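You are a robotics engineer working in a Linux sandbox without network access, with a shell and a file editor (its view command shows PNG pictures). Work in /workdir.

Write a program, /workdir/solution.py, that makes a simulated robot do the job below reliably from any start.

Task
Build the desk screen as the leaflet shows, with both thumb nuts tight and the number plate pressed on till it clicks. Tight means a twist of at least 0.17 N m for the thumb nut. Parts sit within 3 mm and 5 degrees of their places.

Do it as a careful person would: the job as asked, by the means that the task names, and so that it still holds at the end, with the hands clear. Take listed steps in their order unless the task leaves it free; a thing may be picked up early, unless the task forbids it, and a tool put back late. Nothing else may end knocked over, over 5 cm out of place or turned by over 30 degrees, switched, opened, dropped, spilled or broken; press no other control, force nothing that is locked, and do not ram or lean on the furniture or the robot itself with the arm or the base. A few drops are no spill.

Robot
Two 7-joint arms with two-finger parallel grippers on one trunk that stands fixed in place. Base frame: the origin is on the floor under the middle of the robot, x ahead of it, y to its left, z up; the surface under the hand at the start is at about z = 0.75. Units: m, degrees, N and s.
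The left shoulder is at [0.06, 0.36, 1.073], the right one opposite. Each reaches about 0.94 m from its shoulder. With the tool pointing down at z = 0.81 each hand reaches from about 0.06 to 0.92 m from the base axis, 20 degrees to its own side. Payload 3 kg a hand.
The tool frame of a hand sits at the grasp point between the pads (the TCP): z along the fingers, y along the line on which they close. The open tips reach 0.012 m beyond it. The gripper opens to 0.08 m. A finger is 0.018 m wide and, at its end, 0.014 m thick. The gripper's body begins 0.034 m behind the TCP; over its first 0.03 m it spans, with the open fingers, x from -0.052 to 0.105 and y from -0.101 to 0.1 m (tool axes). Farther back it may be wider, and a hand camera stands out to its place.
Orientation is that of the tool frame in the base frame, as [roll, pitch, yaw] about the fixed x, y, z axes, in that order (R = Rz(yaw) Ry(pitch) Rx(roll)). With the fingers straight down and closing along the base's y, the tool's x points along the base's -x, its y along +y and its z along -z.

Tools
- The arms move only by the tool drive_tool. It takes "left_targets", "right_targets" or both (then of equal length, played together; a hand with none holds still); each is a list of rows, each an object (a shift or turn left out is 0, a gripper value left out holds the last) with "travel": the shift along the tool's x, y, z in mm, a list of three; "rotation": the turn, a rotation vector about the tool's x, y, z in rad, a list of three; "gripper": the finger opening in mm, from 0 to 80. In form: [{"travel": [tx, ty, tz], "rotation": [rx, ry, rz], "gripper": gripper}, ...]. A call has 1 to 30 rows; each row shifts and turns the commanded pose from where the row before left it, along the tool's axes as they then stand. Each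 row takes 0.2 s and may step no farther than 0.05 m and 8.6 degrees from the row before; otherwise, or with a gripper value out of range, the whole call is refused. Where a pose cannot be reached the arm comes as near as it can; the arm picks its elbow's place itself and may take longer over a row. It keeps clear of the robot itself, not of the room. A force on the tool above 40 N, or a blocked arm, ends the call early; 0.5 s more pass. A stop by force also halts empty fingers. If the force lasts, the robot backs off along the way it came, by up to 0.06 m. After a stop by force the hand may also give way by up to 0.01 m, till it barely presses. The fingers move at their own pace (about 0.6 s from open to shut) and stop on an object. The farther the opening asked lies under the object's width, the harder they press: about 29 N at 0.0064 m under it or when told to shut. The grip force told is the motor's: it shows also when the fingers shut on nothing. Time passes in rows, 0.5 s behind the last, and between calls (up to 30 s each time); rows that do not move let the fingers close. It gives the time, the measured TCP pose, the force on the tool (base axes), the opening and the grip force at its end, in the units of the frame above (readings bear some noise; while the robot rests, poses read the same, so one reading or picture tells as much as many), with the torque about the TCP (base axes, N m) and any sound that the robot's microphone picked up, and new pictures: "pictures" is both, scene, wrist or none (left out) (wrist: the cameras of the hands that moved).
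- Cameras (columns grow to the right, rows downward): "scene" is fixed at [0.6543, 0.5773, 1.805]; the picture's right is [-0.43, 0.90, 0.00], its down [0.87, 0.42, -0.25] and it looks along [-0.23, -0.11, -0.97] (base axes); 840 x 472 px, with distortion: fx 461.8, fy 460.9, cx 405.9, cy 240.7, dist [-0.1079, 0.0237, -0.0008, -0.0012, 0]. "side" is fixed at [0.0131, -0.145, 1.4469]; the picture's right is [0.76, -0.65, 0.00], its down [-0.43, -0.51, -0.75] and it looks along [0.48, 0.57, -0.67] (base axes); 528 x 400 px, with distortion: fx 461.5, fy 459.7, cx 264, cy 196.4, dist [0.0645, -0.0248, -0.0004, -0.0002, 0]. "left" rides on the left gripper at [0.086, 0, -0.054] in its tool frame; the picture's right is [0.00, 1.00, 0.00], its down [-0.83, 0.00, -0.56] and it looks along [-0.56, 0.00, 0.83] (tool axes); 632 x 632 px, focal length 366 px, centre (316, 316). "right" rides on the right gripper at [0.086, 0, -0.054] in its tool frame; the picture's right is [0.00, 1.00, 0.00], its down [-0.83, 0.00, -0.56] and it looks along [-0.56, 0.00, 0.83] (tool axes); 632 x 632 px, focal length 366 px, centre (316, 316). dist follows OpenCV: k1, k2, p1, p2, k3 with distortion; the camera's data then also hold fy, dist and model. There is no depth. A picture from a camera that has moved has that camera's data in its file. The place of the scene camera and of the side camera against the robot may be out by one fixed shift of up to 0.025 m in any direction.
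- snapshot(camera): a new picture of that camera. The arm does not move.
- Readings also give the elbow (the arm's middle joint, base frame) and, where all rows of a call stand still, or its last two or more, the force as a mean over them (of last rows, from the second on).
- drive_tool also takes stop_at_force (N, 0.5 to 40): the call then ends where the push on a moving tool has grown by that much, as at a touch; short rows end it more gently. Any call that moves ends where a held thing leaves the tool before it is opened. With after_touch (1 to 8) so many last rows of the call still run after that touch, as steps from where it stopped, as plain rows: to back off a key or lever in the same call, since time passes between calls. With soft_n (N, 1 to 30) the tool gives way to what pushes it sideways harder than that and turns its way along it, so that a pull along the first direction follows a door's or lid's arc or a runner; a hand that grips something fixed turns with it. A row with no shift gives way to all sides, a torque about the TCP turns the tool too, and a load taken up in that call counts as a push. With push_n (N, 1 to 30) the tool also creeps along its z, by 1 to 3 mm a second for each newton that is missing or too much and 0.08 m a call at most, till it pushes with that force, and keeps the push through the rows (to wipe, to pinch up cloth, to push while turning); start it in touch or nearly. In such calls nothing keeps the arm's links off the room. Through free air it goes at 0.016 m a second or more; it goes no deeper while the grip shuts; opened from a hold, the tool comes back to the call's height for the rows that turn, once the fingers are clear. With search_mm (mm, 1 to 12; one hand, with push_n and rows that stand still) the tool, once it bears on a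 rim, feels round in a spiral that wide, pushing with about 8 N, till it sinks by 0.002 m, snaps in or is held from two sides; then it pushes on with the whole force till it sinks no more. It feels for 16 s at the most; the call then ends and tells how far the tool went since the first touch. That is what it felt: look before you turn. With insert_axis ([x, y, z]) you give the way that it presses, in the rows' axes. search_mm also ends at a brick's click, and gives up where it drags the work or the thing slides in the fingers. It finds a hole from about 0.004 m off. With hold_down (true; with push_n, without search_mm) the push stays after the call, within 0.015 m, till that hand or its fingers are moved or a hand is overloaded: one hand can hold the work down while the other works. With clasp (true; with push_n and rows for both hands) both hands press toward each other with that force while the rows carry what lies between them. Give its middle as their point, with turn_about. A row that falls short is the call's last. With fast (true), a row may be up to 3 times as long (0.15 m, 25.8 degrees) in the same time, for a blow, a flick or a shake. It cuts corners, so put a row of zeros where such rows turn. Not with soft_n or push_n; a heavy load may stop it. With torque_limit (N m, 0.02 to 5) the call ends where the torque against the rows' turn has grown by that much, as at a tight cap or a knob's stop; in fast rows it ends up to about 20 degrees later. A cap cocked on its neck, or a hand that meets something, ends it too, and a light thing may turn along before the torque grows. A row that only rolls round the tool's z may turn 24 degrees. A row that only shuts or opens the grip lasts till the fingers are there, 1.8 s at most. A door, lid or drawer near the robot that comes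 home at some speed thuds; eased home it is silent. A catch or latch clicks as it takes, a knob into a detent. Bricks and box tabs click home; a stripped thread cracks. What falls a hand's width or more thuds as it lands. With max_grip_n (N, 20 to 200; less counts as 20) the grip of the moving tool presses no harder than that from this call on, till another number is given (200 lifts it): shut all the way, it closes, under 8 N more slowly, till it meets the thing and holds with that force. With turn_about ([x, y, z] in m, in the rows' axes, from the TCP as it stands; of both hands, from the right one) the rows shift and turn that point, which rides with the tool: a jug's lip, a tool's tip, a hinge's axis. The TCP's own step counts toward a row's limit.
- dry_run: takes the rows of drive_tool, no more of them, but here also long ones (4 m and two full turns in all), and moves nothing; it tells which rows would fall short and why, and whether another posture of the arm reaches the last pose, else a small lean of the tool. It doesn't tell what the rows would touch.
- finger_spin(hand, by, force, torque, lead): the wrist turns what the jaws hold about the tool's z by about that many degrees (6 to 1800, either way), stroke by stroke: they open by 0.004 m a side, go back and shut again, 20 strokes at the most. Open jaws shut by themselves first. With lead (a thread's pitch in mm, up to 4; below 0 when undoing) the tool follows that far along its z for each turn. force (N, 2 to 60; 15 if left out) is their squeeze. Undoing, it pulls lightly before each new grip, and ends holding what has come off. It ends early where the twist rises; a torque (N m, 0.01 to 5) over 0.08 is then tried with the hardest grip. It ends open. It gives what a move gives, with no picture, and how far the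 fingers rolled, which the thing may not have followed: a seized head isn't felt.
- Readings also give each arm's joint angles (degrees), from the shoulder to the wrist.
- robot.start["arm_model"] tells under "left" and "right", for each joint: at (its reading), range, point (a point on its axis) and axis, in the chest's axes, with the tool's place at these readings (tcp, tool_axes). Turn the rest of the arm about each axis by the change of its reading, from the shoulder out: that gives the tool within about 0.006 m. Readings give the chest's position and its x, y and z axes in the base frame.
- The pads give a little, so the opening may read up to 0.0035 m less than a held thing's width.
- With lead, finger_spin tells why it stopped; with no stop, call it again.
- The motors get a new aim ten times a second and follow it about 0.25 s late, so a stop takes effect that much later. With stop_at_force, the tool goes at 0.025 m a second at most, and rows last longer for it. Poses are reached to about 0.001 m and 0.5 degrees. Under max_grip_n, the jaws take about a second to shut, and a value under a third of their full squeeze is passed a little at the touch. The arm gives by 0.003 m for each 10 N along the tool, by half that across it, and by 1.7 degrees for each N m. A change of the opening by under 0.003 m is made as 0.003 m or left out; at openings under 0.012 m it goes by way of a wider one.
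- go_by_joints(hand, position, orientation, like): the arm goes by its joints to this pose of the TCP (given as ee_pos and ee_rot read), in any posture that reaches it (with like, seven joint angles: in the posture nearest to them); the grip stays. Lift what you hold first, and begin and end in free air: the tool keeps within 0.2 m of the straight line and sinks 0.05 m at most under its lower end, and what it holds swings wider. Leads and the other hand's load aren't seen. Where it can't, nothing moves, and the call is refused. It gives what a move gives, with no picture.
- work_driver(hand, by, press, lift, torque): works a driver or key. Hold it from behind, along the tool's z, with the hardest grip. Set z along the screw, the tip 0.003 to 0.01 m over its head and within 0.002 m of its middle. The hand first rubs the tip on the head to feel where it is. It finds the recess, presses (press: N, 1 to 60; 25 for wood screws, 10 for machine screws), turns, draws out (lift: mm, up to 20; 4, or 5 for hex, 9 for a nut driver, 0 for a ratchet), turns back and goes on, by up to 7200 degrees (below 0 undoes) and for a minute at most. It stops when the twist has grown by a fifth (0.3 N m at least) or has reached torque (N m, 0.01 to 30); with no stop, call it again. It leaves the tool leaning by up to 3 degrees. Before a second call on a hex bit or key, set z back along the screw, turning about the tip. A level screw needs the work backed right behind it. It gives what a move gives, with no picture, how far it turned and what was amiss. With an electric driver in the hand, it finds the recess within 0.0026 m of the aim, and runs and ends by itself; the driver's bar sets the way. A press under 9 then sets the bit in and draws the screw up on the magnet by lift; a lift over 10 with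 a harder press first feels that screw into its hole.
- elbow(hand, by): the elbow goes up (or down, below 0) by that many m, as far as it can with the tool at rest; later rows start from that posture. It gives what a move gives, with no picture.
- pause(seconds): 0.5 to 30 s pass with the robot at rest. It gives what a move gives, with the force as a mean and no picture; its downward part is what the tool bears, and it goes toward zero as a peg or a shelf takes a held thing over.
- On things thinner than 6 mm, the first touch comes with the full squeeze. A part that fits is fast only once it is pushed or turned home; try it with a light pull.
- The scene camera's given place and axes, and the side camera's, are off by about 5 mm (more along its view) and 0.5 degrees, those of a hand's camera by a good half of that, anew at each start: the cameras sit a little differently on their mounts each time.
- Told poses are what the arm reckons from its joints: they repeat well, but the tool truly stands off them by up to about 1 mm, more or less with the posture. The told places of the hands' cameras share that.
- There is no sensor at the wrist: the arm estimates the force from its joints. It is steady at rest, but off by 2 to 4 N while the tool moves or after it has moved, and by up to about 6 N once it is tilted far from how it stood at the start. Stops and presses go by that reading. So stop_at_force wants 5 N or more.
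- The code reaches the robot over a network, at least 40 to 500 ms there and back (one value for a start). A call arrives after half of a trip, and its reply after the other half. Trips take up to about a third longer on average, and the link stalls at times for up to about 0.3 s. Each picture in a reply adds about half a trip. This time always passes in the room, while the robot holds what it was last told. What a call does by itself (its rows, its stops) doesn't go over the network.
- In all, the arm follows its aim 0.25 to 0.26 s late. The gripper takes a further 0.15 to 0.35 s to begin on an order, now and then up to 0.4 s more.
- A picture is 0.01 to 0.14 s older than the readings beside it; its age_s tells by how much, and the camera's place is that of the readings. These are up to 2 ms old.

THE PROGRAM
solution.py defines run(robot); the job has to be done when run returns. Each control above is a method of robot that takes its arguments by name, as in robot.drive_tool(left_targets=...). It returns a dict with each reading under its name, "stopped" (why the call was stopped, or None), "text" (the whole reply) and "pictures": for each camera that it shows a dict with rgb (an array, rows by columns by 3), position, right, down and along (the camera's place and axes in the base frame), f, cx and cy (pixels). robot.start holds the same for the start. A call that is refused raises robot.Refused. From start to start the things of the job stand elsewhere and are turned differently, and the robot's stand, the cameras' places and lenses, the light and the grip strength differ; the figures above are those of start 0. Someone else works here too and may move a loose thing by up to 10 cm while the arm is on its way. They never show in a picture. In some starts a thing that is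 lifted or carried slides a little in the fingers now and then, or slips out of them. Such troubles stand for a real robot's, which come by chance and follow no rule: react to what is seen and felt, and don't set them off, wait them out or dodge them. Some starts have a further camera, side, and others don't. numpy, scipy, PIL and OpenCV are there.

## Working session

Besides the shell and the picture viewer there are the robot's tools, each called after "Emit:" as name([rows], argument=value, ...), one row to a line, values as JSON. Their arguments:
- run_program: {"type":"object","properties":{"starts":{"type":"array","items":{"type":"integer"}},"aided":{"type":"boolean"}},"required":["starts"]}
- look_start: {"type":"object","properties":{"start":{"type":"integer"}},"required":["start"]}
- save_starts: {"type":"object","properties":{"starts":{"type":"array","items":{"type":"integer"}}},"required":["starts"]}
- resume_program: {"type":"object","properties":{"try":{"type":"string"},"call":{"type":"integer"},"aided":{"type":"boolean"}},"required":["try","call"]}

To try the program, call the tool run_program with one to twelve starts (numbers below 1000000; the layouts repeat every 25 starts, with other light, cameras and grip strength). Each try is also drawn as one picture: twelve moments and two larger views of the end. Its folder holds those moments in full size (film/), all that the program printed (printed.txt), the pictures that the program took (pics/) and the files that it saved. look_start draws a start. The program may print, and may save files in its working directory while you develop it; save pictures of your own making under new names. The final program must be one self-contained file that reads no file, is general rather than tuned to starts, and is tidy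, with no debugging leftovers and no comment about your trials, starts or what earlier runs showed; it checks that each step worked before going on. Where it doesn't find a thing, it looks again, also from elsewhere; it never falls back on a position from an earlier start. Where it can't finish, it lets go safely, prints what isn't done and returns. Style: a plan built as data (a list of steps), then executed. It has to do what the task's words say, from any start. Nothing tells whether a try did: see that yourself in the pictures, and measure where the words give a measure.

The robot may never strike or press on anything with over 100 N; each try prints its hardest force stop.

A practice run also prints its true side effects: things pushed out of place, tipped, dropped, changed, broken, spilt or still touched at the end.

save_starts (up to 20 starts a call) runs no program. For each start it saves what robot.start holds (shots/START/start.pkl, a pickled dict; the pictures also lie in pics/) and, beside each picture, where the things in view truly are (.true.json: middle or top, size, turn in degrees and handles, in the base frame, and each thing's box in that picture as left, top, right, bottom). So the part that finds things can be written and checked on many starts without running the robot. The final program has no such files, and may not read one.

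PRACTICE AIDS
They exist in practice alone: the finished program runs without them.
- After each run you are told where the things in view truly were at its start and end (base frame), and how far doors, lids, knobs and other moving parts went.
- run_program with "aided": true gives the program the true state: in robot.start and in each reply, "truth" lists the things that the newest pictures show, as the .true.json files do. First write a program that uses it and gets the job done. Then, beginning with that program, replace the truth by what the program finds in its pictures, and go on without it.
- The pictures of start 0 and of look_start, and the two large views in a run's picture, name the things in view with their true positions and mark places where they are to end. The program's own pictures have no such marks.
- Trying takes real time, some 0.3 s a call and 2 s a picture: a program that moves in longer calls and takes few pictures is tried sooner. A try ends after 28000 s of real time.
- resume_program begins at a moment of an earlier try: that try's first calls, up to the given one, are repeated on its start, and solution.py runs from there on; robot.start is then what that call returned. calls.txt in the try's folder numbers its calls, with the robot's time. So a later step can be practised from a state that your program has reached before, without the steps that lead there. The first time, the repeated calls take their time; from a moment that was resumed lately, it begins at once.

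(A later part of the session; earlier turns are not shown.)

```bash
cd /workdir && cat src/a_geom.py src/b_shape.py src/c_kit.py
```

```text
"""Builds the desk screen: posts, pin board, joining rail, pane, top rail, thumb nuts and number plate.

Lengths are in mm and angles in degrees, in the robot's base frame. Parts are found by fitting the edges
of their models to the hand cameras' pictures; every pick and every fit is checked before the next step.
"""
import copy
import itertools
from contextlib import suppress
from dataclasses import dataclass
from functools import cached_property, lru_cache, partial

import cv2
import numpy as np
from scipy.ndimage import gaussian_filter1d
from scipy.spatial import ConvexHull
from scipy.spatial.transform import Rotation

HANDS = ('left', 'right')
EX, EY, EZ = np.eye(3)


# ---------------------------------------------------------------- poses

def vec(*values):
    return np.array(values, float)


def unit(v):
    return v / np.maximum(np.linalg.norm(v, axis=-1, keepdims=True), 1e-9)


def wrap(angle, period=360.0):
    return (angle + period / 2) % period - period / 2


def turn(axis, degrees):
    return Rotation.from_rotvec(np.radians(degrees) * np.asarray(axis, float)).as_matrix()


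def rotvec(R):
    """The rotation vector of a matrix, in degrees."""
    return np.degrees(Rotation.from_matrix(R).as_rotvec())


class Pose:
    """A rigid transform."""

    def __init__(self, p=(0, 0, 0), R=None):
        self.p = np.array(p, float)
        self.R = np.eye(3) if R is None else np.array(R, float)

    def __matmul__(self, other):
        return Pose(self.R @ other.p + self.p, self.R @ other.R)

    def __call__(self, points):
        return np.asarray(points, float) @ self.R.T + self.p

    @property
    def inv(self):
        return Pose(-self.R.T @ self.p, self.R.T)

    @property
    def yaw(self):
        return np.degrees(np.arctan2(self.R[1, 0], self.R[0, 0]))

    @property
    def tilt(self):
        return np.degrees(np.arccos(np.clip(self.R[2, 2], -1, 1)))

    def shifted(self, by):
        return Pose(self.p + by, self.R)

    def raised(self, by):
        return self.shifted(by * EZ)

    def nudged(self, step):
        """Shifted by step[:3] and turned by step[3:] about its own origin, along the outer axes."""
        return Pose(self.p + step[:3], turn(step[3:], 1) @ self.R)

    def minus(self, other):
        """The step that nudges other onto this pose."""
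        return np.r_[self.p - other.p, rotvec(self.R @ other.R.T)]

    def stepped(self, step, pivot=(0, 0, 0)):
        """Shifted by step[:3] and turned by step[3:] about a point of its own, along its own axes."""
        return self @ Pose(pivot) @ Pose(step[:3], turn(step[3:], 1)) @ Pose(pivot).inv

    def step_from(self, other, pivot=(0, 0, 0)):
        """The step of other that leads to this pose."""
        change = (other @ Pose(pivot)).inv @ self @ Pose(pivot)
        return np.r_[change.p, rotvec(change.R)]


def flat(x, y, z, yaw=0.0):
    return Pose((x, y, z), turn(EZ, yaw))


# ---------------------------------------------------------------- shapes

class Shape:
    """Boxes and upright cylinders, with points sampled along the edges that they show."""

    def __init__(self, boxes=(), cylinders=(), lines=(), rings=(), spacing=4.0, drawn=None):
        self.boxes = np.array(boxes, float).reshape(-1, 3, 2)
        self.cylinders = list(cylinders)
        self.points, self.tangents = np.zeros((0, 3)), np.zeros((0, 3))
        self.spacing = spacing
        for box in self.boxes[:drawn]:
            self._add_box(box)
        for a, b in lines:
            self._add(*self._sample(vec(*a), vec(*b)))
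        for x, y, z, r in [*rings, *((x, y, top, r) for x, y, r, _, top in self.cylinders)]:
            a = np.linspace(0, 2 * np.pi, 20, endpoint=False)
            radial = np.c_[np.cos(a), np.sin(a), 0 * a]
            self._add(vec(x, y, z) + r * radial, np.cross(EZ, radial))

    def _add(self, points, tangents):
        self.points, self.tangents = np.r_[self.points, points], np.r_[self.tangents, tangents]

    def _sample(self, a, b):
        length = np.linalg.norm(b - a)
        n = int(np.clip(round(length / self.spacing), 2, 36))
        return a + (np.arange(n)[:, None] + 1) / (n + 1) * (b - a), np.tile((b - a) / length, (n, 1))

    def _add_box(self, box):
        """Adds those parts of a box's edges that are creases of the whole body."""
        for axis, ends in itertools.product(range(3), itertools.product((0, 1), repeat=2)):
            i, j = (axis + 1) % 3, (axis + 2) % 3
            a, b = box[:, 0].copy(), box[:, 1].copy()
            a[i] = b[i] = box[i, ends[0]]
            a[j] = b[j] = box[j, ends[1]]
            points, tangents = self._sample(a, b)
            around = [0.05 * (s * np.eye(3)[i] + t * np.eye(3)[j]) for s in (-1, 1) for t in (-1, 1)]
            crease = sum(self.contains(points + d).astype(int) for d in around) % 2 == 1
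            self._add(points[crease], tangents[crease])

    def contains(self, points):
        p = points[:, None, :]
        return ((p > self.boxes[None, :, :, 0]) & (p < self.boxes[None, :, :, 1])).all(2).any(1)

    def distance(self, points):
        """How near the nearest of the points comes to the body."""
        solids = [*self.boxes, *(np.array(block(2 * r, 2 * r, low, top, x, y)) for x, y, r, low, top in self.cylinders)]
        return min(np.linalg.norm(points - np.clip(points, b[:, 0], b[:, 1]), axis=1).min() for b in solids)

    @cached_property
    def ball(self):
        """The middle and radius of a ball round the body."""
        middle = (self.points.min(0) + self.points.max(0)) / 2
        return middle, np.linalg.norm(self.points - middle, axis=1).max()

    def edges(self, eye):
        """Edge points and their directions, with the outlines that the cylinders show from eye."""
        points, tangents = [self.points], [self.tangents]
        for x, y, r, low, top in self.cylinders:
            side = r * unit(np.cross(EZ, vec(x, y, 0) - eye * (1, 1, 0)))
            for s in (-1, 1):
                p, t = self._sample(vec(x, y, low) + s * side, vec(x, y, top) + s * side)
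                points.append(p)
                tangents.append(t)
        return np.concatenate(points), np.concatenate(tangents)

    def hides(self, eye, points, grow=-0.1):
        """Which points lie behind the body as seen from eye (all in the body's frame)."""
        d = points - eye
        d = np.where(np.abs(d) < 1e-6, 1e-6, d)
        hidden = np.zeros(len(points), bool)
        for box in self.boxes:
            t0, t1 = (box[:, 0] - grow - eye) / d, (box[:, 1] + grow - eye) / d
            enter, leave = np.minimum(t0, t1).max(1), np.maximum(t0, t1).min(1)
            hidden |= (enter < leave) & (enter < 1) & (leave > 0)
        for x, y, r, low, top in self.cylinders:
            o, a = eye[:2] - (x, y), (d[:, :2] ** 2).sum(1)
            mid = -(d[:, :2] @ o) / a
            half = np.sqrt(np.maximum(mid ** 2 - (o @ o - (r + grow) ** 2) / a, 0))
            t0, t1 = (low - grow - eye[2]) / d[:, 2], (top + grow - eye[2]) / d[:, 2]
            enter, leave = np.maximum(mid - half, np.minimum(t0, t1)), np.minimum(mid + half, np.maximum(t0, t1))
            hidden |= (enter < leave) & (enter < 1) & (leave > 0)
        return hidden


class Group:
    """Shapes that are seen as one, each with its pose."""

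    def __init__(self, members):
        self.members = members

    def edges(self, eye):
        found = [(pose, *shape.edges(pose.inv(eye))) for shape, pose in self.members]
        return np.concatenate([pose(p) for pose, p, _ in found]), np.concatenate([t @ pose.R.T for pose, _, t in found])

    def hides(self, eye, points, grow):
        return np.any([shape.hides(pose.inv(eye), pose.inv(points), grow) for shape, pose in self.members], axis=0)


def block(length, width, low, top, x=0.0, y=0.0):
    return (x - length / 2, x + length / 2), (y - width / 2, y + width / 2), (low, top)


def gap(a, pose_a, b, pose_b, far=60.0):
    """The distance between two shapes, or far if it is more."""
    if np.linalg.norm(pose_a(a.ball[0]) - pose_b(b.ball[0])) > a.ball[1] + b.ball[1] + far:
        return far
    a_in_b = pose_b.inv @ pose_a
    return min(far, b.distance(a_in_b(a.points)), a.distance(a_in_b.inv(b.points)))


# ---------------------------------------------------------------- the kit (origins at the middle of the underside)

TABLE = 750.0
BOARD_TOP = 22.0
SOCKET_X, SOCKET_FLOOR, BEAM_TOP = 150.0, 12.0, 38.0
POST_TOP, STUD_TOP, STUD_X, GROOVE_X = 196.0, 215.0, -4.0, 7.0
BOTH = (-1, 1)

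FOOT = Shape([block(359, 90, 0, 7.7), block(276.7, 35.9, 1, 37.1),
              *(block(7.35, 35.9, 1, 37.1, x=s * 165.325) for s in BOTH),
              *(block(337.9, 6.3, 1, 37.1, y=s * 14.8) for s in BOTH),
              *(block(23.3, 6.3, 1, 37.1, x=s * SOCKET_X, y=t * 14.8) for s in BOTH for t in BOTH)])
POST = Shape([block(14.4, 21.7, 0, 195.5, x=-3.65), *(block(10.85, 7.35, 0, 195.5, 5.425, s * 7.175) for s in BOTH)],
             [(STUD_X, 0, 2.85, 195.5, 213.8)], spacing=2.5)
PIN_BOARD = Shape([block(291, 5.6, 0, 99.9), block(273.2, 10.8, 7, 93)])
JOINING_RAIL = Shape([*(block(275.9, 2.6, 0, 19.4, y=s * 5.25) for s in BOTH), block(275.9, 8.5, 6, 14),
                      block(291, 6.1, 6, 14)], spacing=2.5)
PANE = Shape([block(291.2, 5.9, 0, 58.8)], spacing=2.5)
TOP_RAIL = Shape([block(334, 22.4, 0, 10)], rings=[(s * x, 0, 10, r) for s in BOTH for x, r in ((154, 3.1), (30, 1.7))])
NUT = Shape(cylinders=[(0, 0, 12.05, 3.9, 14.7)], rings=[(0, 0, 14.7, 2.9), (0, 0, 3.9, 12.05)])
PLATE = Shape([block(109.3, 5.2, 1, 46.4), block(109.3, 12, 0, 7.1)], spacing=2.5)
FITTINGS_BOARD = Shape([block(329.7, 160, 0, 21.5)], spacing=6)
PANEL_STAND = Shape([block(320, 160, 0, 21.5)], spacing=6)
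PANELS = (PIN_BOARD, JOINING_RAIL, PANE)


@dataclass(eq=False)
class Part:
    """A thing on the table. Its pose is in the base frame, or in the tool frame while an arm holds it."""
    name: str
    shape: Shape
    board: str = None       # the board that it comes on
    home: Pose = None       # its place on that board
    place: Pose = None      # its place on the foot; the same with the foot turned half round will do too
    entry: float = 0.0      # how far over that place it meets what guides it
    grasp: float = 0.0      # height of the TCP over its underside
    width: float = 0.0      # its width between the pads
    lean: float = 0.03      # how far from upright it may stand
    pose: Pose = None
    floor: float = TABLE    # height of its underside while it stands
    origin: Pose = None     # where it was picked up
    holder: object = None
    fitted: bool = False
    strayed: bool = False   # whether it has to be looked for

    @property
    def height(self):
        return self.shape.points[:, 2].max()

    @property
    def places(self):
        """The two places on the foot that it may take."""
        return [flat(0, 0, 0, flip) @ self.place for flip in (0, 180)]

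    def ends(self, height):
        half = self.shape.points[:, 0].max()
        return np.array([(s * half, 0, height) for s in BOTH])


def new_kit():
    fittings, stand = 'fittings board', 'panel stand'
    socket, stud = flat(-SOCKET_X, 0, SOCKET_FLOOR), flat(STUD_X - SOCKET_X, 0, 218)
    parts = [
        Part('foot', FOOT, grasp=26, width=36),
        Part(fittings, FITTINGS_BOARD),
        Part(stand, PANEL_STAND),
        Part('first post', POST, fittings, flat(30, 45, 4, -90), socket, 26, 186, 22, lean=0.3),
        Part('second post', POST, fittings, flat(110, 45, 4), socket, 26, 186, 22, lean=0.3),
        Part('pin board', PIN_BOARD, stand, flat(0, 50, 4), flat(0, 0, 38), 170, 76, 12, lean=0.3),
        Part('joining rail', JOINING_RAIL, stand, flat(0, -55, BOARD_TOP), flat(0, 0, 132.5), 70, 15, 13),
        Part('frosted pane', PANE, stand, flat(0, -5, 8), flat(0, 0, 146.5), 62, 35, 6, lean=0.3),
        Part('top rail', TOP_RAIL, fittings, flat(0, -55, BOARD_TOP), flat(0, 0, 208), 18, 13.5, 22),
        Part('first thumb nut', NUT, fittings, flat(70, -8, BOARD_TOP), stud, 8, 16, 24),
        Part('second thumb nut', NUT, fittings, flat(-20, -8, BOARD_TOP), stud, 8, 16, 24),
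        Part('number plate', PLATE, fittings, flat(-85, 45, BOARD_TOP), flat(0, 0, 218), 8, 21, 5, lean=0.3),
    ]
    return {part.name: part for part in parts}


# ---------------------------------------------------------------- the hand (tool frame)

DOWN = Pose(R=np.diag([-1.0, 1.0, -1.0]))
CAMERA = Pose((86.3, 0, -54.15), turn(EY, -34.23) @ turn(EZ, 90))


@lru_cache(maxsize=None)
def hand_shape(opening):
    """The room that the gripper and its camera take."""
    fingers = [box for s in BOTH for box in (block(18, 14, -6, 12, y=s * (opening / 2 + 7)),
                                             block(21, 22, -34, -6, y=s * (opening / 2 + 16)))]
    return Shape([*fingers, block(48, 202, -64, -34), block(86, 120, -64, -36, x=-9),
                  block(86, 204, -200, -64, x=-9), block(75, 44, -100, -36, x=68)], spacing=12)


FOREARM = Shape([block(120, 120, 0, 400)], spacing=30)


@lru_cache(maxsize=None)
def hand_blind(opening):
    """What of the gripper stands in its own camera's view."""
    fingers = [box for s in BOTH for box in (block(19, 16, -8, 12, y=s * (opening / 2 + 7.5)),
                                             block(24, 28, -50, -8, y=s * (opening / 2 + 16)))]
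    return Shape([*fingers, block(80, 200, -64, -37, x=-8)], drawn=0)


def pad_outline(opening):
    """The clear edges of the dark finger pads."""
    lines = []
    for s in BOTH:
        y = [s * (opening / 2 + depth) for depth in (1, 2, 7, 8, 9.42, 9.26)]
        lines += [((-8.04, y[0], -5.66), (-8.04, y[2], -5.66)), ((8.71, y[1], 9.65), (8.71, y[3], 9.65)),
                  ((8.71, y[4], -5), (8.71, y[5], 10)), ((-8, y[3], -5.66), (8, y[3], -5.66))]
    return Shape(lines=lines, spacing=1.0)
```

```bash
cd /workdir && cat src/d_vision.py src/i_plan.py
```

```text
# ---------------------------------------------------------------- seeing

class View:
    """A picture with the place that it was taken from."""

    def __init__(self, picture, arm=None, tools=None, opening=0.0):
        self.arm, self.tools, self.opening = arm, tools or {}, opening
        self.focal = vec(picture['f'], picture.get('fy', picture['f']))
        self.centre = vec(picture['cx'], picture['cy']) - 0.5
        image = np.ascontiguousarray(picture['rgb'][..., :3])
        if picture.get('dist') is not None:
            lens = np.array([[self.focal[0], 0, self.centre[0]], [0, self.focal[1], self.centre[1]], [0, 0, 1]])
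            image = cv2.undistort(image, lens, np.array(picture['dist'], float))
        self.image = image.astype(np.float32) * np.float32(150 / max(np.percentile(image, 90), 1))
        axes = np.array([picture['right'], picture['down'], picture['along']], float).T
        self.told = Pose(1000 * np.array(picture['position']), Rotation.from_matrix(axes).as_matrix())
        self.shift, self.error, self.rivals = Pose(), np.zeros(6), []
        rows, columns = np.mgrid[20:image.shape[0] - 20:25, 20:image.shape[1] - 20:25]
        spots = np.c_[columns.ravel(), rows.ravel()]
        self.grain = max(0.5, np.percentile(self.contrast(spots, np.tile((1.0, 0), (len(spots), 1)), 2)[1], 40))

    def camera(self, riding=False):
        """The camera's pose; riding: as it stands to things in the hand."""
        if self.arm is None:
            return self.told
        camera = self.tools[self.arm.hand] @ self.arm.mount
        return camera if riding else self.shift @ camera.stepped(self.error)

    def place_of(self, part):
        return self.tools[part.holder.hand] @ part.pose if part.holder else part.pose

    def pixels(self, local):
        return local[:, :2] / np.maximum(local[:, 2:], 1e-3) * self.focal + self.centre

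    def inside(self, local, border=6):
        uv, (height, width) = self.pixels(local), self.image.shape[:2]
        return (local[:, 2] > 20) & (uv > border).all(1) & (uv < (width - border, height - border)).all(1)

    def contrast(self, pixels, normals, reach):
        """The picture's gradient across each edge point, at offsets of up to reach pixels."""
        offsets = np.arange(-reach - 3, reach + 3.01, 0.5)
        along = normals[:, ::-1] * (-1, 1)
        profile = 0
        for k in (-1.5, 0, 1.5):
            at = (pixels[:, None] + k * along[:, None] + offsets[None, :, None] * normals[:, None]).astype(np.float32)
            profile = profile + cv2.remap(self.image, at, None, cv2.INTER_CUBIC, borderMode=cv2.BORDER_REPLICATE) / 3
        slope = gaussian_filter1d(profile, 1.2, axis=1, order=1)
        return offsets[4:-4], 2 * np.sqrt((slope ** 2).mean(2))[:, 4:-4]

    def clearness(self, contrast):
        """From 0 for the picture's grain to 1 for a plain edge."""
        return np.clip((contrast / self.grain - 2) / 4, 0, 1)

    @cached_property
    def wood(self):
        """From 0 to 1: how much each pixel has the colour of the boards."""
        smooth = cv2.GaussianBlur(self.image, (0, 0), 1.0) + 6
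        redness = np.log(smooth[..., 0] / smooth[..., 1])
        lit = smooth[..., 1] > 60
        return np.clip((redness - np.median(redness[lit]) - 0.09) / 0.08, 0, 1)

    def plan(self, image, corner, size, scale, height):
        """An image of this view drawn as a map of the level plane at that height, and where it is known."""
        rows, columns = np.mgrid[:size[1], :size[0]]
        ground = np.c_[corner[0] + scale * columns.ravel(), corner[1] + scale * rows.ravel(), np.full(rows.size, height)]
        local = self.camera().inv(ground)
        known = self.inside(local)
        if self.arm:
            mount = self.arm.mount
            known[known] = ~hand_blind(round(self.opening)).hides(mount.p, mount(local[known]), grow=1.5)
        at = np.clip(self.pixels(local), -10, 5000).reshape(size[1], size[0], 2).astype(np.float32)
        return cv2.remap(image, at, None, cv2.INTER_LINEAR), known.reshape(size[1], size[0])


class Outline:
    """The edge points of a part that a view should show, and how they move in it with the poses."""

    def __init__(self, view, part, others):
        self.view = view
        self.riding = part.holder is not None and part.holder is view.arm
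        camera, pose = view.camera(self.riding), view.place_of(part)
        in_camera = camera.inv @ pose
        points, tangents = part.shape.edges(in_camera.inv.p)
        local = in_camera(points)
        keep = view.inside(local)
        for other in {part, *others}:
            if keep.any() and other.pose is not None:
                to_other = view.place_of(other).inv @ camera
                keep[keep] = ~other.shape.hides(to_other.p, to_other(local[keep]), -0.1 if other is part else 0.3)
        if view.arm and part.name != 'pads':
            mount = view.arm.mount
            keep[keep] = ~hand_blind(round(view.opening)).hides(mount.p, mount(local[keep]), grow=0.8)
        for hand, tool in view.tools.items():
            if view.arm is None or hand != view.arm.hand:
                to_hand = tool.inv @ camera
                opening = part.width if part.holder else 80
                keep[keep] = ~hand_shape(opening).hides(to_hand.p, to_hand(local[keep]), 1.0)
        run = view.pixels(in_camera(points + 0.1 * tangents)) - view.pixels(local)
        keep &= np.linalg.norm(run, axis=1) > 0.025 * view.focal[0] / np.maximum(local[:, 2], 1)
        self.points, self.local = points[keep], local[keep]
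        self.pixels, self.normals = view.pixels(self.local), unit(run[keep])[:, ::-1] * (-1, 1)
        depth, across = self.local[:, 2:], self.normals * view.focal
        slope = np.c_[across / depth, -(across * self.local[:, :2]).sum(1, keepdims=True) / depth ** 2]
        own = slope @ in_camera.R
        self.by_part = np.c_[own, np.radians(np.cross(self.points - pivot_of(part), own))]
        self.by_camera = -np.c_[slope, np.radians(np.cross(self.local, slope))]

    def __len__(self):
        return len(self.points)

    def unclaimed(self, offsets):
        """For each point and offset: 1, or less where an edge of another part is due."""
        claimed = np.zeros((len(self), len(offsets)))
        for rival in self.view.rivals:
            apart = rival.pixels[None] - self.pixels[:, None]
            across = (apart * self.normals[:, None]).sum(2)
            beside = ((apart ** 2).sum(2) - across ** 2 < 64) & (np.abs(across) < offsets[-1] + 3)
            i, j = np.nonzero(beside & (np.abs(self.normals @ rival.normals.T) > 0.97))
            np.maximum.at(claimed, i, np.exp(-((offsets - across[i, j, None]) / 1.8) ** 4))
        return 1 - 0.85 * claimed

    def match(self, reach):
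        """For each point the offset of the nearest edge in the picture, and how clear that edge is."""
        offsets, contrast = self.view.contrast(self.pixels, self.normals, reach)
        mid, before, after = contrast[:, 1:-1], contrast[:, :-2], contrast[:, 2:]
        free = self.unclaimed(offsets[1:-1])
        liking = free * np.minimum(mid, 12 * self.view.grain) * np.exp(-0.5 * (offsets[1:-1] / (0.6 * reach)) ** 2)
        liking[(mid <= before) | (mid < after)] = 0
        best = np.arange(len(self)), liking.argmax(1)
        a, b, c = before[best], mid[best], after[best]
        offset = offsets[1:-1][best[1]] + np.clip(0.25 * (a - c) / np.minimum(a - 2 * b + c, -1e-6), -0.5, 0.5)
        return offset, self.view.clearness(b) * free[best] * (liking[best] > 0)


def pivot_of(part):
    """The point of a part that it turns about: where it is held, else where it stands."""
    return part.pose.inv.p if part.holder else np.zeros(3)


def outlines(views, part, others):
    return [o for o in (Outline(view, part, others) for view in views) if len(o) >= 4]


def expectation(part, views):
    """The pose that a part's support or the pads give it, and how firmly (mm and degrees, along its own axes)."""
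    if part.holder:
        across = 0.4 if any(view.arm is part.holder for view in views) else 1e-3
        return part.pose, vec(4, across, 4, across, 4, across)
    return flat(*part.pose.p[:2], part.floor, part.pose.yaw), vec(5, 5, 0.6, part.lean, min(part.lean, 0.3), 5)


def slide(views, part, others, span):
    """Tries all steps of the part within span (mm and degrees) and takes the one that lies best on the edges."""
    seen = outlines(views, part, others)
    if not seen:
        return
    slopes = np.concatenate([o.by_part for o in seen])
    sharpness = np.percentile(np.abs(slopes), 90, axis=0)
    counts = np.minimum(np.ceil(np.array(span) * sharpness / 1.2), 14).astype(int)
    steps = np.array(list(itertools.product(*(np.linspace(-s, s, 2 * n + 1) * (n > 0) for s, n in zip(span, counts)))))
    score = -0.02 * len(slopes) * ((steps / np.maximum(span, 1e-6)) ** 2).sum(1)
    for o in seen:
        shifts = steps @ o.by_part.T
        reach = int(min(np.abs(shifts).max() + 2, 60))
        offsets, contrast = o.view.contrast(o.pixels, o.normals, reach)
        fit = gaussian_filter1d(np.tanh(contrast / (10 * o.view.grain)) * o.unclaimed(offsets), 1.0, axis=1)
        index = np.clip(np.rint((shifts - offsets[0]) * 2).astype(int), 0, len(offsets) - 1)
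        score += fit[np.arange(len(o)), index] @ rarity(o.by_part, slopes)
    part.pose = part.pose.stepped(steps[score.argmax()], pivot_of(part))


def rarity(slopes, among):
    """Weights that let the few edges across a long part count beside the many along it."""
    share = unit(among[:, :3]) ** 2
    return unit(slopes[:, :3]) ** 2 @ (1 / np.sqrt(3 * share.mean(0) + 0.05))


def refine(views, parts, others, reaches=(3, 2.5, 2, 1.5), calibrate=None):
    """Least squares of the parts' poses on the edges; with calibrate, of that arm's camera mount too."""
    priors = [(p.pose, np.full(6, 1e-3)) if p.name == 'pads' else expectation(p, views) for p in parts]
    size = 6 * (len(parts) + len(views) + 1)
    for reach in reaches:
        normal, pull = np.zeros((size, size)), np.zeros(size)
        for (i, part), (j, view) in itertools.product(enumerate(parts), enumerate(views, len(parts))):
            o = Outline(view, part, others)
            if len(o) < 4:
                continue
            offset, clear = o.match(reach)
            weight = 2.0 * clear / (1 + (offset / (0.3 * reach)) ** 2)
            slopes = np.zeros((len(o), size))
            slopes[:, 6 * i:6 * i + 6] = o.by_part
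            slopes[:, 6 * j:6 * j + 6] = 0 if o.riding else o.by_camera
            slopes[:, -6:] = o.by_camera if calibrate else 0
            normal += slopes.T @ (slopes * weight[:, None])
            pull += slopes.T @ (weight * offset)
        now = [*(p.pose.step_from(mean, pivot_of(p)) for p, (mean, _) in zip(parts, priors)),
               *(view.error for view in views), calibrate.mount.step_from(CAMERA) if calibrate else np.zeros(6)]
        spread = [*(s for _, s in priors), *[np.repeat((0.15, 0.03), 3)] * len(views), np.repeat((3.0, 0.35), 3)]
        firmness = np.concatenate(spread) ** -2.0
        steps = np.linalg.solve(normal + np.diag(firmness), pull - firmness * np.concatenate(now)).reshape(-1, 6)
        for part, step in zip(parts, steps):
            part.pose = part.pose.stepped(step, pivot_of(part))
        for view, step in zip(views, steps[len(parts):]):
            view.error = view.error + step
        if calibrate:
            calibrate.mount = calibrate.mount.stepped(steps[-1])
    for view in views:
        view.error = view.error * (len(views) > 1)


def support(views, part, others, axes=(0, 1)):
    """The share of the part's edges that the pictures bear out, in the worst of those directions (or of all in view)."""
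    found, wanted = np.zeros(3), np.zeros(3)
    for o in outlines(views, part, others):
        offset, clear = o.match(2.5)
        share = unit(o.by_part[:, :3]) ** 2
        found += (np.minimum(2 * clear, 1) * np.exp(-(offset / 1.1) ** 4)) @ share
        wanted += share.sum(0)
    return (found / (wanted + 1.0))[list(axes) or wanted >= min(8.0, wanted.max())].min()


def locate(views, part, others, span=(4, 4, 0, 0, 0, 1.5), axes=(0, 1)):
    """Fits a part that lies near its believed pose, and tells how well the pictures bear that out."""
    for view in views:
        view.rivals = [o for other in others if other is not part for o in outlines([view], other, others)]
    slide(views, part, others, span)
    refine(views, [part], others)
    for view in views:
        view.rivals = []
    return support(views, part, others, axes)


def peaks(scores, corner, scale, yaws, count, apart):
    """The best separate places in a stack of score maps, one map a yaw: (score, x, y, yaw)."""
    best, which = scores.max(0), scores.argmax(0)
    found = []
    for _ in range(count):
        row, column = np.unravel_index(best.argmax(), best.shape)
        found.append((best[row, column], corner[0] + scale * column, corner[1] + scale * row, yaws[which[row, column]]))
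        cv2.circle(best, (int(column), int(row)), int(apart / scale), -1e9, -1)
    return found


def wooden_boards(views, low, high, scale=5.0):
    """Likely places of the two boards between the corners low and high, by their colour."""
    size = np.ceil((high - low) / scale).astype(int) + 1
    wood, known = np.zeros(size[::-1], np.float32), np.zeros(size[::-1], bool)
    for view in views:
        colour, shown = view.plan(view.wood, low, size, scale, TABLE + BOARD_TOP)
        wood, known = np.maximum(wood, colour * shown), known | shown
    evidence = (wood - 0.25 * known).astype(np.float32)
    half = int(215 / scale)
    y, x = scale * np.mgrid[-half:half + 1, -half:half + 1]
    yaws, scores = np.arange(-90, 90, 3.0), []
    for a in np.radians(yaws):
        beyond = np.maximum(np.abs(x * np.cos(a) + y * np.sin(a)) - 163, np.abs(y * np.cos(a) - x * np.sin(a)) - 81)
        mask = np.where(beyond < 0, 1.0, np.where(beyond < 25, -1.0, 0)) / (beyond < 0).sum()
        scores.append(cv2.filter2D(evidence, -1, mask.astype(np.float32), borderType=cv2.BORDER_CONSTANT))
    return [p[1:] for p in peaks(np.array(scores), low, scale, yaws, 4, 200) if p[0] > 0.04]


def likely_places(view, shape, floor, around, radius, count=4):
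    """Likely places of an upright shape within radius of a point, by its edges as seen from above."""
    reach = shape.ball[1]
    scale = 2.0 if reach > 100 else 1.0
    level = (np.abs(shape.tangents[:, 2]) < 0.1) & (shape.points[:, 2] > 3)
    level &= ~shape.hides(vec(0, 0, 1e5), shape.points + 0.3 * EZ)
    points, tangents = shape.points[level], shape.tangents[level]
    weights = rarity(tangents, tangents)
    half, wide = int(reach / scale) + 2, int(radius / scale)
    corner = around[:2] - scale * (half + wide)
    yaws = [0.0] if shape is NUT else np.arange(-90, 270 if shape is POST else 90, min(6.0, 200 / reach * scale))
    scores = np.zeros((len(yaws), 2 * wide + 1, 2 * wide + 1), np.float32)
    heights = np.rint(points[:, 2] / 4)
    for height in np.unique(heights):
        at = heights == height
        image, known = view.plan(view.image, corner, [2 * (half + wide) + 1] * 2, scale, floor + points[at, 2].mean())
        image = cv2.GaussianBlur(image, (0, 0), 0.7)
        doubled = ((cv2.Sobel(image, -1, 1, 0) + 1j * cv2.Sobel(image, -1, 0, 1)) ** 2).mean(2) / 64
        doubled *= cv2.erode(known.astype(np.uint8), np.ones((5, 5))) / (np.abs(doubled) + (4 * view.grain) ** 2)
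        field = cv2.GaussianBlur(np.dstack([doubled.real, doubled.imag]).astype(np.float32), (0, 0), 0.8)
        for k, yaw in enumerate(yaws):
            spot = np.rint(points[at] @ turn(EZ, yaw).T / scale).astype(int) + half
            angle = 2 * (np.arctan2(tangents[at, 1], tangents[at, 0]) + np.radians(yaw))
            template = np.zeros((2 * half + 1, 2 * half + 1, 2), np.float32)
            np.add.at(template, (spot[:, 1], spot[:, 0]), -np.c_[np.cos(angle), np.sin(angle)] * weights[at, None])
            scores[k] += cv2.matchTemplate(field, template, cv2.TM_CCORR)
    return [flat(x, y, floor, yaw) for _, x, y, yaw in peaks(scores, corner + scale * half, scale, yaws, count, 12)]


def calibrate_by_pads(view):
    """Sets a hand camera's mount from where its picture shows the finger pads."""
    arm = view.arm
    pads = Part('pads', pad_outline(view.opening), pose=Pose(), holder=arm)
    for span in (9, 1.5):
        slide([view], pads, [], (span, span, span, 0, 0, 0))
        arm.mount, pads.pose = pads.pose.inv @ arm.mount, Pose()
    refine([view], [pads], [], calibrate=arm)
    return support([view], pads, [], (1,))


# ---------------------------------------------------------------- the plan

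@dataclass(frozen=True)
class Step:
    what: str
    job: object
    part: str = None
    attempts: int = 6


PLAN = [
    Step('find the kit', find_kit, attempts=2),
    Step('bring the foot within reach', bring_within_reach, 'foot'),
    Step('stand the first post in its socket', stand_post, 'first post'),
    Step('stand the second post in its socket', stand_post, 'second post'),
    Step('slide the pin board into the grooves', slot_in, 'pin board'),
    Step('slide the joining rail onto the pin board', slot_in, 'joining rail'),
    Step('slide the frosted pane into the joining rail', slot_in, 'frosted pane'),
    Step('lay the top rail over the studs', slot_in, 'top rail'),
    Step('screw the first thumb nut tight', screw_on, 'first thumb nut'),
    Step('screw the second thumb nut tight', screw_on, 'second thumb nut'),
    Step('press the number plate on till it clicks', press_on, 'number plate'),
    Step('take the hands clear', clear_hands, attempts=2),
]


def back_off(cell):
    """Brings both hands clear of the work."""
    for arm in cell.arms.values():
        arm.reckon_anew()
        if not arm.held and arm.opening < arm.gape - 3:
            arm.grip(arm.gape)
        arm.rise()


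def carry_out(cell, step):
    """Does a step; after trouble it backs off, looks for what has strayed and tries again."""
    for cell.retries in range(step.attempts):
        try:
            if cell.retries:
                back_off(cell)
                for part in [p for p in cell.standing() if p.strayed]:
                    cell.search(part)
            step.job(cell, cell.parts.get(step.part))
            return True
        except (Trouble, cell.robot.Refused) as trouble:
            print(f'While trying to {step.what}: {trouble}')
    return False


def give_up(cell):
    """Sets down what is held and takes the hands away, as far as that can be done."""
    moves = [partial(back_off, cell), *(partial(put_back, arm) for arm in cell.arms.values() if arm.held),
             partial(cell.make_way, None)]
    for move in moves:
        with suppress(Trouble, cell.robot.Refused):
            move()


def run(robot):
    cell = Cell(robot)
    for index, step in enumerate(PLAN):
        if not carry_out(cell, step):
            give_up(cell)
            print('Not done:', '; '.join(left.what for left in PLAN[index:-1]) or step.what)
            return
    print('The desk screen is built.')
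```

```bash
cd /workdir && cat src/e_arm.py src/g_places.py
```

```text
# ---------------------------------------------------------------- moving

class Trouble(Exception):
    """Something did not go as planned."""


def heading(tool):
    """The tool's turn about the vertical: 0 where its camera looks ahead."""
    return np.degrees(np.arctan2(-tool.R[0, 1], tool.R[1, 1]))


def pointing(yaw, pitch=0.0):
    """Fingers down, turned by yaw; pitch turns the camera's view farther downward."""
    return turn(EZ, yaw) @ turn(EY, pitch) @ DOWN.R


class Arm:
    """One arm: its readings, its reach and its moves."""

    CRUISE = TABLE + 265
    MARGIN = 18.0
    GIRTH = 62.0    # radius of the wrist and the forearm

    def __init__(self, cell, hand):
        self.cell, self.hand = cell, hand
        self.side = 1 if hand == 'left' else -1
        self.shoulder = vec(60, 360 * self.side, 1073)
        self.parking = Pose((345, 500 * self.side, 1150), pointing(0))
        self.mount, self.calibrated, self.last_view = CAMERA, False, None
        self.held, self.gape = None, 80.0
        self.aim, self.readings_of_aim = self.pose, 0

    @property
    def pose(self):
        reading = self.cell.reading
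        return Pose(1000 * np.array(reading[self.hand + '_ee_pos']),
                    Rotation.from_euler('xyz', reading[self.hand + '_ee_rot'], degrees=True).as_matrix())

    @property
    def opening(self):
        return 1000 * self.cell.reading[self.hand + '_grip_width']

    @property
    def force(self):
        return np.array(self.cell.reading[self.hand + '_force'])

    @property
    def other(self):
        return self.cell.arms[HANDS[self.hand == 'left']]

    @property
    def forearm(self):
        wrist = self.aim((0, 0, -207))
        along = unit(1000 * np.array(self.cell.reading[self.hand + '_elbow']) - wrist)
        across = unit(np.cross(EZ, along))
        return FOREARM, Pose(wrist, np.c_[across, np.cross(along, across), along])

    def bodies(self, tool, opening=None):
        """The shapes and poses of the hand and of what it holds."""
        hand = hand_shape(round(self.opening if opening is None else opening)), tool
        return [hand, (self.held.shape, tool @ self.held.pose)] if self.held else [hand]

    def bearing(self, point):
        return np.degrees(np.arctan2(point[1] - self.shoulder[1], point[0] - self.shoulder[0]))

    def swing(self, tool):
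        """The tool's turn against the arm, counted within the range of the last joint."""
        middle = -45 * self.side
        return middle + wrap(heading(tool) - self.bearing(tool.p) - middle)

    def wrist(self, tool):
        """The point where the forearm ends."""
        axis, behind = tool.R[:, 2], tool((0, 0, -207))
        back = self.shoulder - behind
        return behind + 88 * unit(back - axis * (back @ axis))

    def stretch(self, tool):
        return np.linalg.norm(self.shoulder - self.wrist(tool))

    def limb(self, tool):
        """Points along the middle of the wrist and of the forearm with its side plate, with the elbow up."""
        wrist, stretch = self.wrist(tool), self.stretch(tool)
        back = (self.shoulder - wrist) / stretch
        left = unit(np.cross(back, EZ))
        rise = 12 + np.degrees(np.arccos(min(1.0, (stretch ** 2 + 393 ** 2 - 327 ** 2) / (2 * 393 * stretch))))
        forearm = np.linspace(wrist, wrist + 240 * turn(left, rise) @ back, 13)
        return np.r_[np.linspace(tool((0, 0, -207)), wrist, 5), forearm, forearm - 70 * self.side * left]

    def ease(self, tool):
        """Roughly how many mm a pose lies inside the arm's limits."""
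        stretch = self.stretch(tool)
        return min(715 - stretch, stretch - 200, 2 * (156 - abs(self.swing(tool) + 45 * self.side)))

    def drawn_in(self, tool, most):
        """The pose, moved toward the shoulder till it stretches the arm by no more than most."""
        for _ in range(3):
            tool = tool.shifted(max(0.0, self.stretch(tool) - most) * unit((self.shoulder - tool.p) * (1, 1, 0)))
        return tool

    def room(self, tool, opening=None, ignore=()):
        """How near the arm, the hand and what it holds would come to anything else."""
        bodies, limb = self.bodies(tool, opening), self.limb(tool)
        things = [(p.shape, p.pose) for p in self.cell.standing() if p not in ignore]
        gaps = [shape.distance(pose.inv(limb)) - self.GIRTH for shape, pose in things if limb[:, 2].min() < self.CRUISE + 120]
        gaps += [pose(shape.points)[:, 2].min() - TABLE for shape, pose in bodies]
        if self.other not in ignore:
            things += [*self.other.bodies(self.other.aim), self.other.forearm]
        return min(*gaps, *(gap(*body, *thing) for body in bodies for thing in things))

    def overhang(self, tool):
        """How far what the hand holds would stand out into unknown surroundings; they are freer higher up."""
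        points = (tool @ self.held.pose)(self.held.shape.points) if self.held else tool.p[None]
        return (self.cell.outside(points) - np.where(points[:, 2] > self.CRUISE + 10, 90, 15)).max()

    def between(self, a, b, step=45.0, eased=True):
        """Poses from a to b, no more than step apart, turning the way that the wrist can."""
        sweep = self.swing(b) + self.bearing(b.p) - self.swing(a) - self.bearing(a.p)
        lean = rotvec(turn(EZ, -sweep) @ b.R @ a.R.T)
        rows = max(np.linalg.norm(b.p - a.p) / step, (abs(sweep) + np.linalg.norm(lean)) / 8)
        t = np.linspace(0, 1, int(np.ceil(rows * (1.5 if eased else 1) + 1e-6)) + 1)[1:]
        return [Pose(a.p + s * (b.p - a.p), turn(EZ, s * sweep) @ turn(lean, s) @ a.R)
                for s in (t * t * (3 - 2 * t) if eased else t)]

    def reckon_anew(self):
        self.aim, self.readings_of_aim = self.pose, 0

    def call(self, rows, **options):
        """One call of drive_tool; tells why it stopped, if it did."""
        stopped = self.cell.note(self.cell.robot.drive_tool(**{self.hand + '_targets': rows}, **options))['stopped']
        if stopped or 'push_n' in options:
            self.reckon_anew()
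        for arm in self.cell.arms.values():
            if arm.held and (arm.opening < max(arm.held.width - 5, 2) or (arm is self and 'left the tool' in (stopped or ''))):
                part = arm.part_with()
                part.pose, part.strayed = flat(*part.pose.p[:2], part.floor, part.pose.yaw), True
                raise Trouble(f'the {part.name} slipped out of the fingers')
        return stopped

    def part_with(self):
        """Takes note that the held part is no longer in the hand."""
        part, self.held = self.held, None
        part.pose, part.holder = self.pose @ part.pose, None
        return part

    def follow(self, poses, opening=None, picture=False, **options):
        """Drives through the poses; tells why it stopped short, if it did."""
        rows = []
        for pose in poses:
            step = pose.step_from(self.aim)
            rows.append({'travel': step[:3].tolist(), 'rotation': np.radians(step[3:]).tolist()})
            self.aim = pose
        if opening is not None:
            rows[0]['gripper'] = self.gape = float(opening)
        for first in range(0, len(rows), 30):
            wanted = {'pictures': 'wrist'} if picture and first + 30 >= len(rows) else {}
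            stopped = self.call(rows[first:first + 30], **options, **wanted)
            if stopped:
                return stopped
        return None

    def glide(self, poses, **options):
        """Drives through free air and comes to rest; the readings there correct the reckoned aim."""
        stopped = self.follow([*poses, poses[-1], poses[-1]], **options)
        if stopped:
            raise Trouble(f'the {self.hand} arm was stopped: {stopped}')
        miss = self.pose.minus(self.aim)
        self.readings_of_aim += 1
        far = np.linalg.norm(miss[:3]) > 2.5
        self.aim = self.aim.nudged(miss * (1 if far else max(0.3, 1 / (self.readings_of_aim + 0.3))))
        if np.linalg.norm(miss[:3]) > 15:
            raise Trouble(f'the {self.hand} arm cannot reach its aim')

    def route(self, goal):
        """The shortest of some ways over or round the things between here and the goal."""
        start = self.aim
        across = goal.p - start.p
        distance, aside = np.linalg.norm(across[:2]), unit(np.cross(EZ, across))
        low = max(start.p[2], goal.p[2], self.CRUISE if distance > 150 and not self.held else 0)
        ways = itertools.product((0, 15, 35, 60, 90, 130, 170, 210, 250), (0, 60, -60, 120, -120, 180, -180))
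        most = max(700.0, self.stretch(start), self.stretch(goal))
        comfort = lambda poses: min(min(self.ease(p), 20 - self.overhang(p)) for p in poses)
        best = None
        for up, out in sorted(ways, key=lambda way: way[0] + 0.5 * abs(way[1])):
            a, b = (p.raised(low + up - p.p[2]) for p in (start, goal))
            level = [a, *self.between(a, b, 30)]
            shares = [np.linalg.norm(p.p - a.p) / max(distance, 1) for p in level]
            level = [self.drawn_in(p.shifted(out * np.sin(np.pi * s) * aside), most) for p, s in zip(level, shares)]
            legs = [[self.drawn_in(p, most) for p in leg] for leg in (self.between(start, a, 30), self.between(b, goal, 20))]
            if np.linalg.norm(np.diff([p.p for p in level], axis=0), axis=1).max() > 48:
                continue
            slanted = [p for leg, end in zip(legs, (start, goal)) for p in leg if np.linalg.norm((p.p - end.p)[:2]) > 3]
            if any(self.room(p) < self.MARGIN for p in level) or any(self.room(p) < 8 for p in slanted):
                continue
            if best is None or comfort(level) > best[0]:
                best = comfort(level), [*legs[0], *level[1:], *legs[1]]
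            if best[0] >= min(15, comfort((start, goal))) - 1:
                break
        if best is None:
            raise Trouble(f'the {self.hand} arm finds no clear way')
        return best[1]

    def travel(self, goal, **options):
        if np.linalg.norm((goal.p - self.aim.p)[:2]) > 30:
            self.cell.make_way(self)
        self.glide(self.route(goal), **options)

    def look(self, goal=None, opening=None):
        """Takes a picture with the hand's camera, from goal or from where it is."""
        if goal is None:
            self.follow([self.aim], picture=True)
        else:
            self.travel(goal, opening=opening, picture=True)
        return self.view()

    def view(self):
        cell = self.cell
        picture = cell.reading.get('pictures', {}).get(self.hand) or cell.robot.snapshot(camera=self.hand)['pictures'][self.hand]
        self.last_view = View(picture, self, {hand: arm.pose for hand, arm in cell.arms.items()}, self.opening)
        return self.last_view

    def settle(self, goal, points, tolerance, tries=7):
        """Approaches goal from above until those points of the tool frame are, seen from above, where they should be."""
        for attempt in range(tries):
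            miss = np.linalg.norm((self.pose(points) - goal(points))[:, :2], axis=1).max()
            if miss < tolerance * (1 + 0.15 * attempt) and abs(self.pose.p[2] - goal.p[2]) < 1:
                return
            detour = goal.nudged(vec(1.5, 1.5, 6, 0.3, 0.3, 0.5) * ((-1) ** attempt, 1, 1, 1, 1, (-1) ** (attempt // 2)))
            self.glide([*self.between(self.aim, detour, 10), detour, goal.raised(3), goal.raised(1), goal])

    def feel(self, goal, force=7.0, **options):
        """Goes straight to goal, slowly over the last mm; tells whether it met something on the way."""
        length = np.linalg.norm(goal.p - self.aim.p)
        near = goal.shifted(unit(self.aim.p - goal.p) * min(10, length))
        poses = [*self.between(self.aim, near, 12, eased=False), *self.between(near, goal, 1.5, eased=False)]
        return bool(self.follow(poses, stop_at_force=force, **options))

    def grip(self, opening):
        self.gape = opening or self.gape
        self.call([{'gripper': float(opening)}])

    def twist(self, degrees, step=15.0, **options):
        """Rolls the tool clockwise, as seen from above; tells why it stopped, if it did."""
        stopped = self.call([{'rotation': [0, 0, np.radians(step * np.sign(degrees))]}] * round(abs(degrees) / step), **options)
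        self.reckon_anew()
        return stopped

    def rise(self):
        """Goes straight up, gently, until the hand and what it holds are clear of everything."""
        for up in range(0, 260, 10):
            if self.room(self.aim.raised(up)) > self.MARGIN or self.ease(self.aim.raised(up + 10)) < -10:
                break
        if up:
            self.feel(self.aim.raised(up), 15)


# ---------------------------------------------------------------- where the parts belong, and how to reach there

def grips_of(part):
    """Ways to hold a part, as poses of the tool in the part's frame, each with how much it is disliked."""
    if part.shape is NUT:
        return [(flat(0, 0, part.grasp, yaw) @ DOWN, 0) for yaw in range(0, 360, 15)]
    ways = [(0, 0)]
    if part.shape in PANELS:
        ways += itertools.product((-8, 0, 8), (-30, -15, 0, 15, 30))
    if part.shape is FOOT:
        ways += [(10, 0), (20, 0)]
    height = lambda pitch: max(part.grasp + 0.15 * abs(pitch), part.height - 28 - 1.9 * pitch, part.height - 28 + pitch)
    return [(Pose((along, 0, height(pitch)), pointing(yaw, pitch)), abs(pitch) + 0.6 * abs(along))
            for pitch, along in ways for yaw in (0, 180)]


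@dataclass
class Transfer:
    """An arm and a grip that take a part to a place on the foot."""
    arm: Arm
    grip: Pose
    place: Pose
    ease: float
    merit: float


def transfers(cell, part, places, foot=None):
    """All ways to take a part to one of the places, those farthest from the arms' limits first."""
    holds = [(part.holder, (part.pose.inv, 0))] if part.holder else itertools.product(cell.arms.values(), grips_of(part))
    found = []
    for arm, (grip, dislike) in holds:
        take = arm.aim if part.holder else part.pose @ grip
        first = min(arm.ease(take), arm.ease(take.raised(50)), 45)
        for place in places:
            put = (foot or cell.foot.pose) @ place @ grip
            ease = min(first, arm.ease(put), arm.ease(put.raised(part.entry + 40))) if first > -60 else first
            awkward = sum(max(0, abs(arm.swing(tool)) - 80) for tool in (take, put))
            found.append(Transfer(arm, grip, place, ease, ease - dislike - 0.2 * awkward))
    return sorted(found, key=lambda transfer: -transfer.merit)


def open_places(cell, part, foot=None):
    """The places that are left for a part; of two like parts, each gets the one that suits both best."""
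    places, twins = part.places, [p for p in cell.like(part.shape) if p is not part]
    if not twins:
        return places
    if twins[0].fitted:
        return [max(places, key=lambda place: np.linalg.norm(cell.foot.pose(place.p) - twins[0].pose.p))]
    merits = [[transfers(cell, p, [place], foot)[0].merit for place in places] for p in (part, twins[0])]
    return [places[max((0, 1), key=lambda i: min(merits[0][i], merits[1][1 - i]))]]


def best_transfer(cell, part):
    """The best transfer that leaves the hand room at both ends."""
    for transfer in transfers(cell, part, open_places(cell, part)):
        arm, grip = transfer.arm, transfer.grip
        room = lambda pose: arm.room(pose @ grip, part.width + 14, ignore=[part, arm.other])
        if part.holder or (transfer.ease > -8 and room(part.pose) > 1.2 and room(cell.foot.pose @ transfer.place) > 3.5):
            return transfer
    part.strayed = True
    raise Trouble(f'neither hand can get at the {part.name}')


def guides_of(cell, part, place):
    """The parts that lead a part to its place, each with the spot on it that does so."""
    if part.shape is POST:
        return [(cell.foot, vec(*place.p[:2], BEAM_TOP))]
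    if part.shape is PLATE:
        return [(nut, nut.height * EZ) for nut in cell.like(NUT)]
    posts = sorted(cell.like(POST), key=lambda post: np.linalg.norm(post.pose.p - cell.foot.pose(place.p)))
    spot = vec(GROOVE_X, 0, POST_TOP) if part.shape in PANELS else vec(STUD_X, 0, STUD_TOP)
    return [(post, spot) for post in (posts[:1] if part.shape is NUT else posts)]


def seat_of(cell, part, place):
    """Where a part has to go, by how its guides really stand."""
    nominal = cell.foot.pose @ place
    points = np.array([guide.pose(spot) for guide, spot in guides_of(cell, part, place)])
    run = points[-1] - points[0]
    askew = wrap(np.degrees(np.arctan2(run[1], run[0])) - nominal.yaw, 180) if len(points) > 1 else 0
    return flat(*points.mean(0)[:2], nominal.p[2], nominal.yaw + askew)


def foot_is_clear(cell, pose, margin):
    return all(gap(FOOT, pose, board.shape, board.pose) > margin for board in cell.boards)


def foot_transfer(cell, goal):
    """A way to carry the foot to goal without touching anything, or None."""
    foot, found = cell.foot, []
    for arm, (grip, dislike) in itertools.product(cell.arms.values(), grips_of(foot)):
        take, put = foot.pose @ grip, goal @ grip
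        ease = min(arm.ease(take), arm.ease(put), 45)
        if ease > 5 and abs(arm.swing(put) - arm.swing(take)) < 90:
            way = arm.between(take, put, 20)
            if all(arm.room(tool, foot.width + 14, ignore=[foot, arm.other]) > 5 for tool in (take, *way)):
                if all(foot_is_clear(cell, tool @ grip.inv, 3) for tool in way):
                    found.append(Transfer(arm, grip, goal, ease, ease - dislike))
    return max(found, key=lambda transfer: transfer.merit, default=None)


def best_foot_shift(cell):
    """The least shift of the foot after which the arms reach all places on it with ease; None if it is best left."""
    foot = cell.foot.pose
    parts = [p for p in cell.parts.values() if p.place is not None and p is cell.like(p.shape)[0]]
    wanted = {p: min(22.0, max(arm.ease(p.pose @ grip) for arm in cell.arms.values() for grip, _ in grips_of(p)[:2]))
              for p in parts}
    corners = list(itertools.product(*FOOT.boxes[0]))
    moves = []
    for x, y, yaw in itertools.product(range(-120, 121, 15), range(-120, 121, 15), range(-60, 61, 6)):
        far = np.hypot(x, y)
        cost = 40 * (far + abs(yaw) > 0) + far + 1.5 * abs(yaw) + 60 * (far > 46 or abs(yaw) > 26)
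        moves.append((cost, flat(foot.p[0] + x, foot.p[1] + y, TABLE, foot.yaw + yaw)))
    best = np.inf, None
    for cost, pose in sorted(moves, key=lambda move: move[0]):
        if cost >= best[0]:
            break
        if cost and (cell.outside(pose(corners)).max() > 8 or not foot_is_clear(cell, pose, 25)):
            continue
        worst = 0.0
        for part in parts:
            eases = [transfers(cell, part, [place], pose)[0].ease for place in part.places]
            worst = max(worst, wanted[part] - (min if len(cell.like(part.shape)) > 1 else max)(eases))
            if cost + 8 * worst >= best[0]:
                break
        else:
            transfer = foot_transfer(cell, pose) if cost else None
            if transfer or not cost:
                best = cost + 8 * worst, transfer
    return best[1]
```

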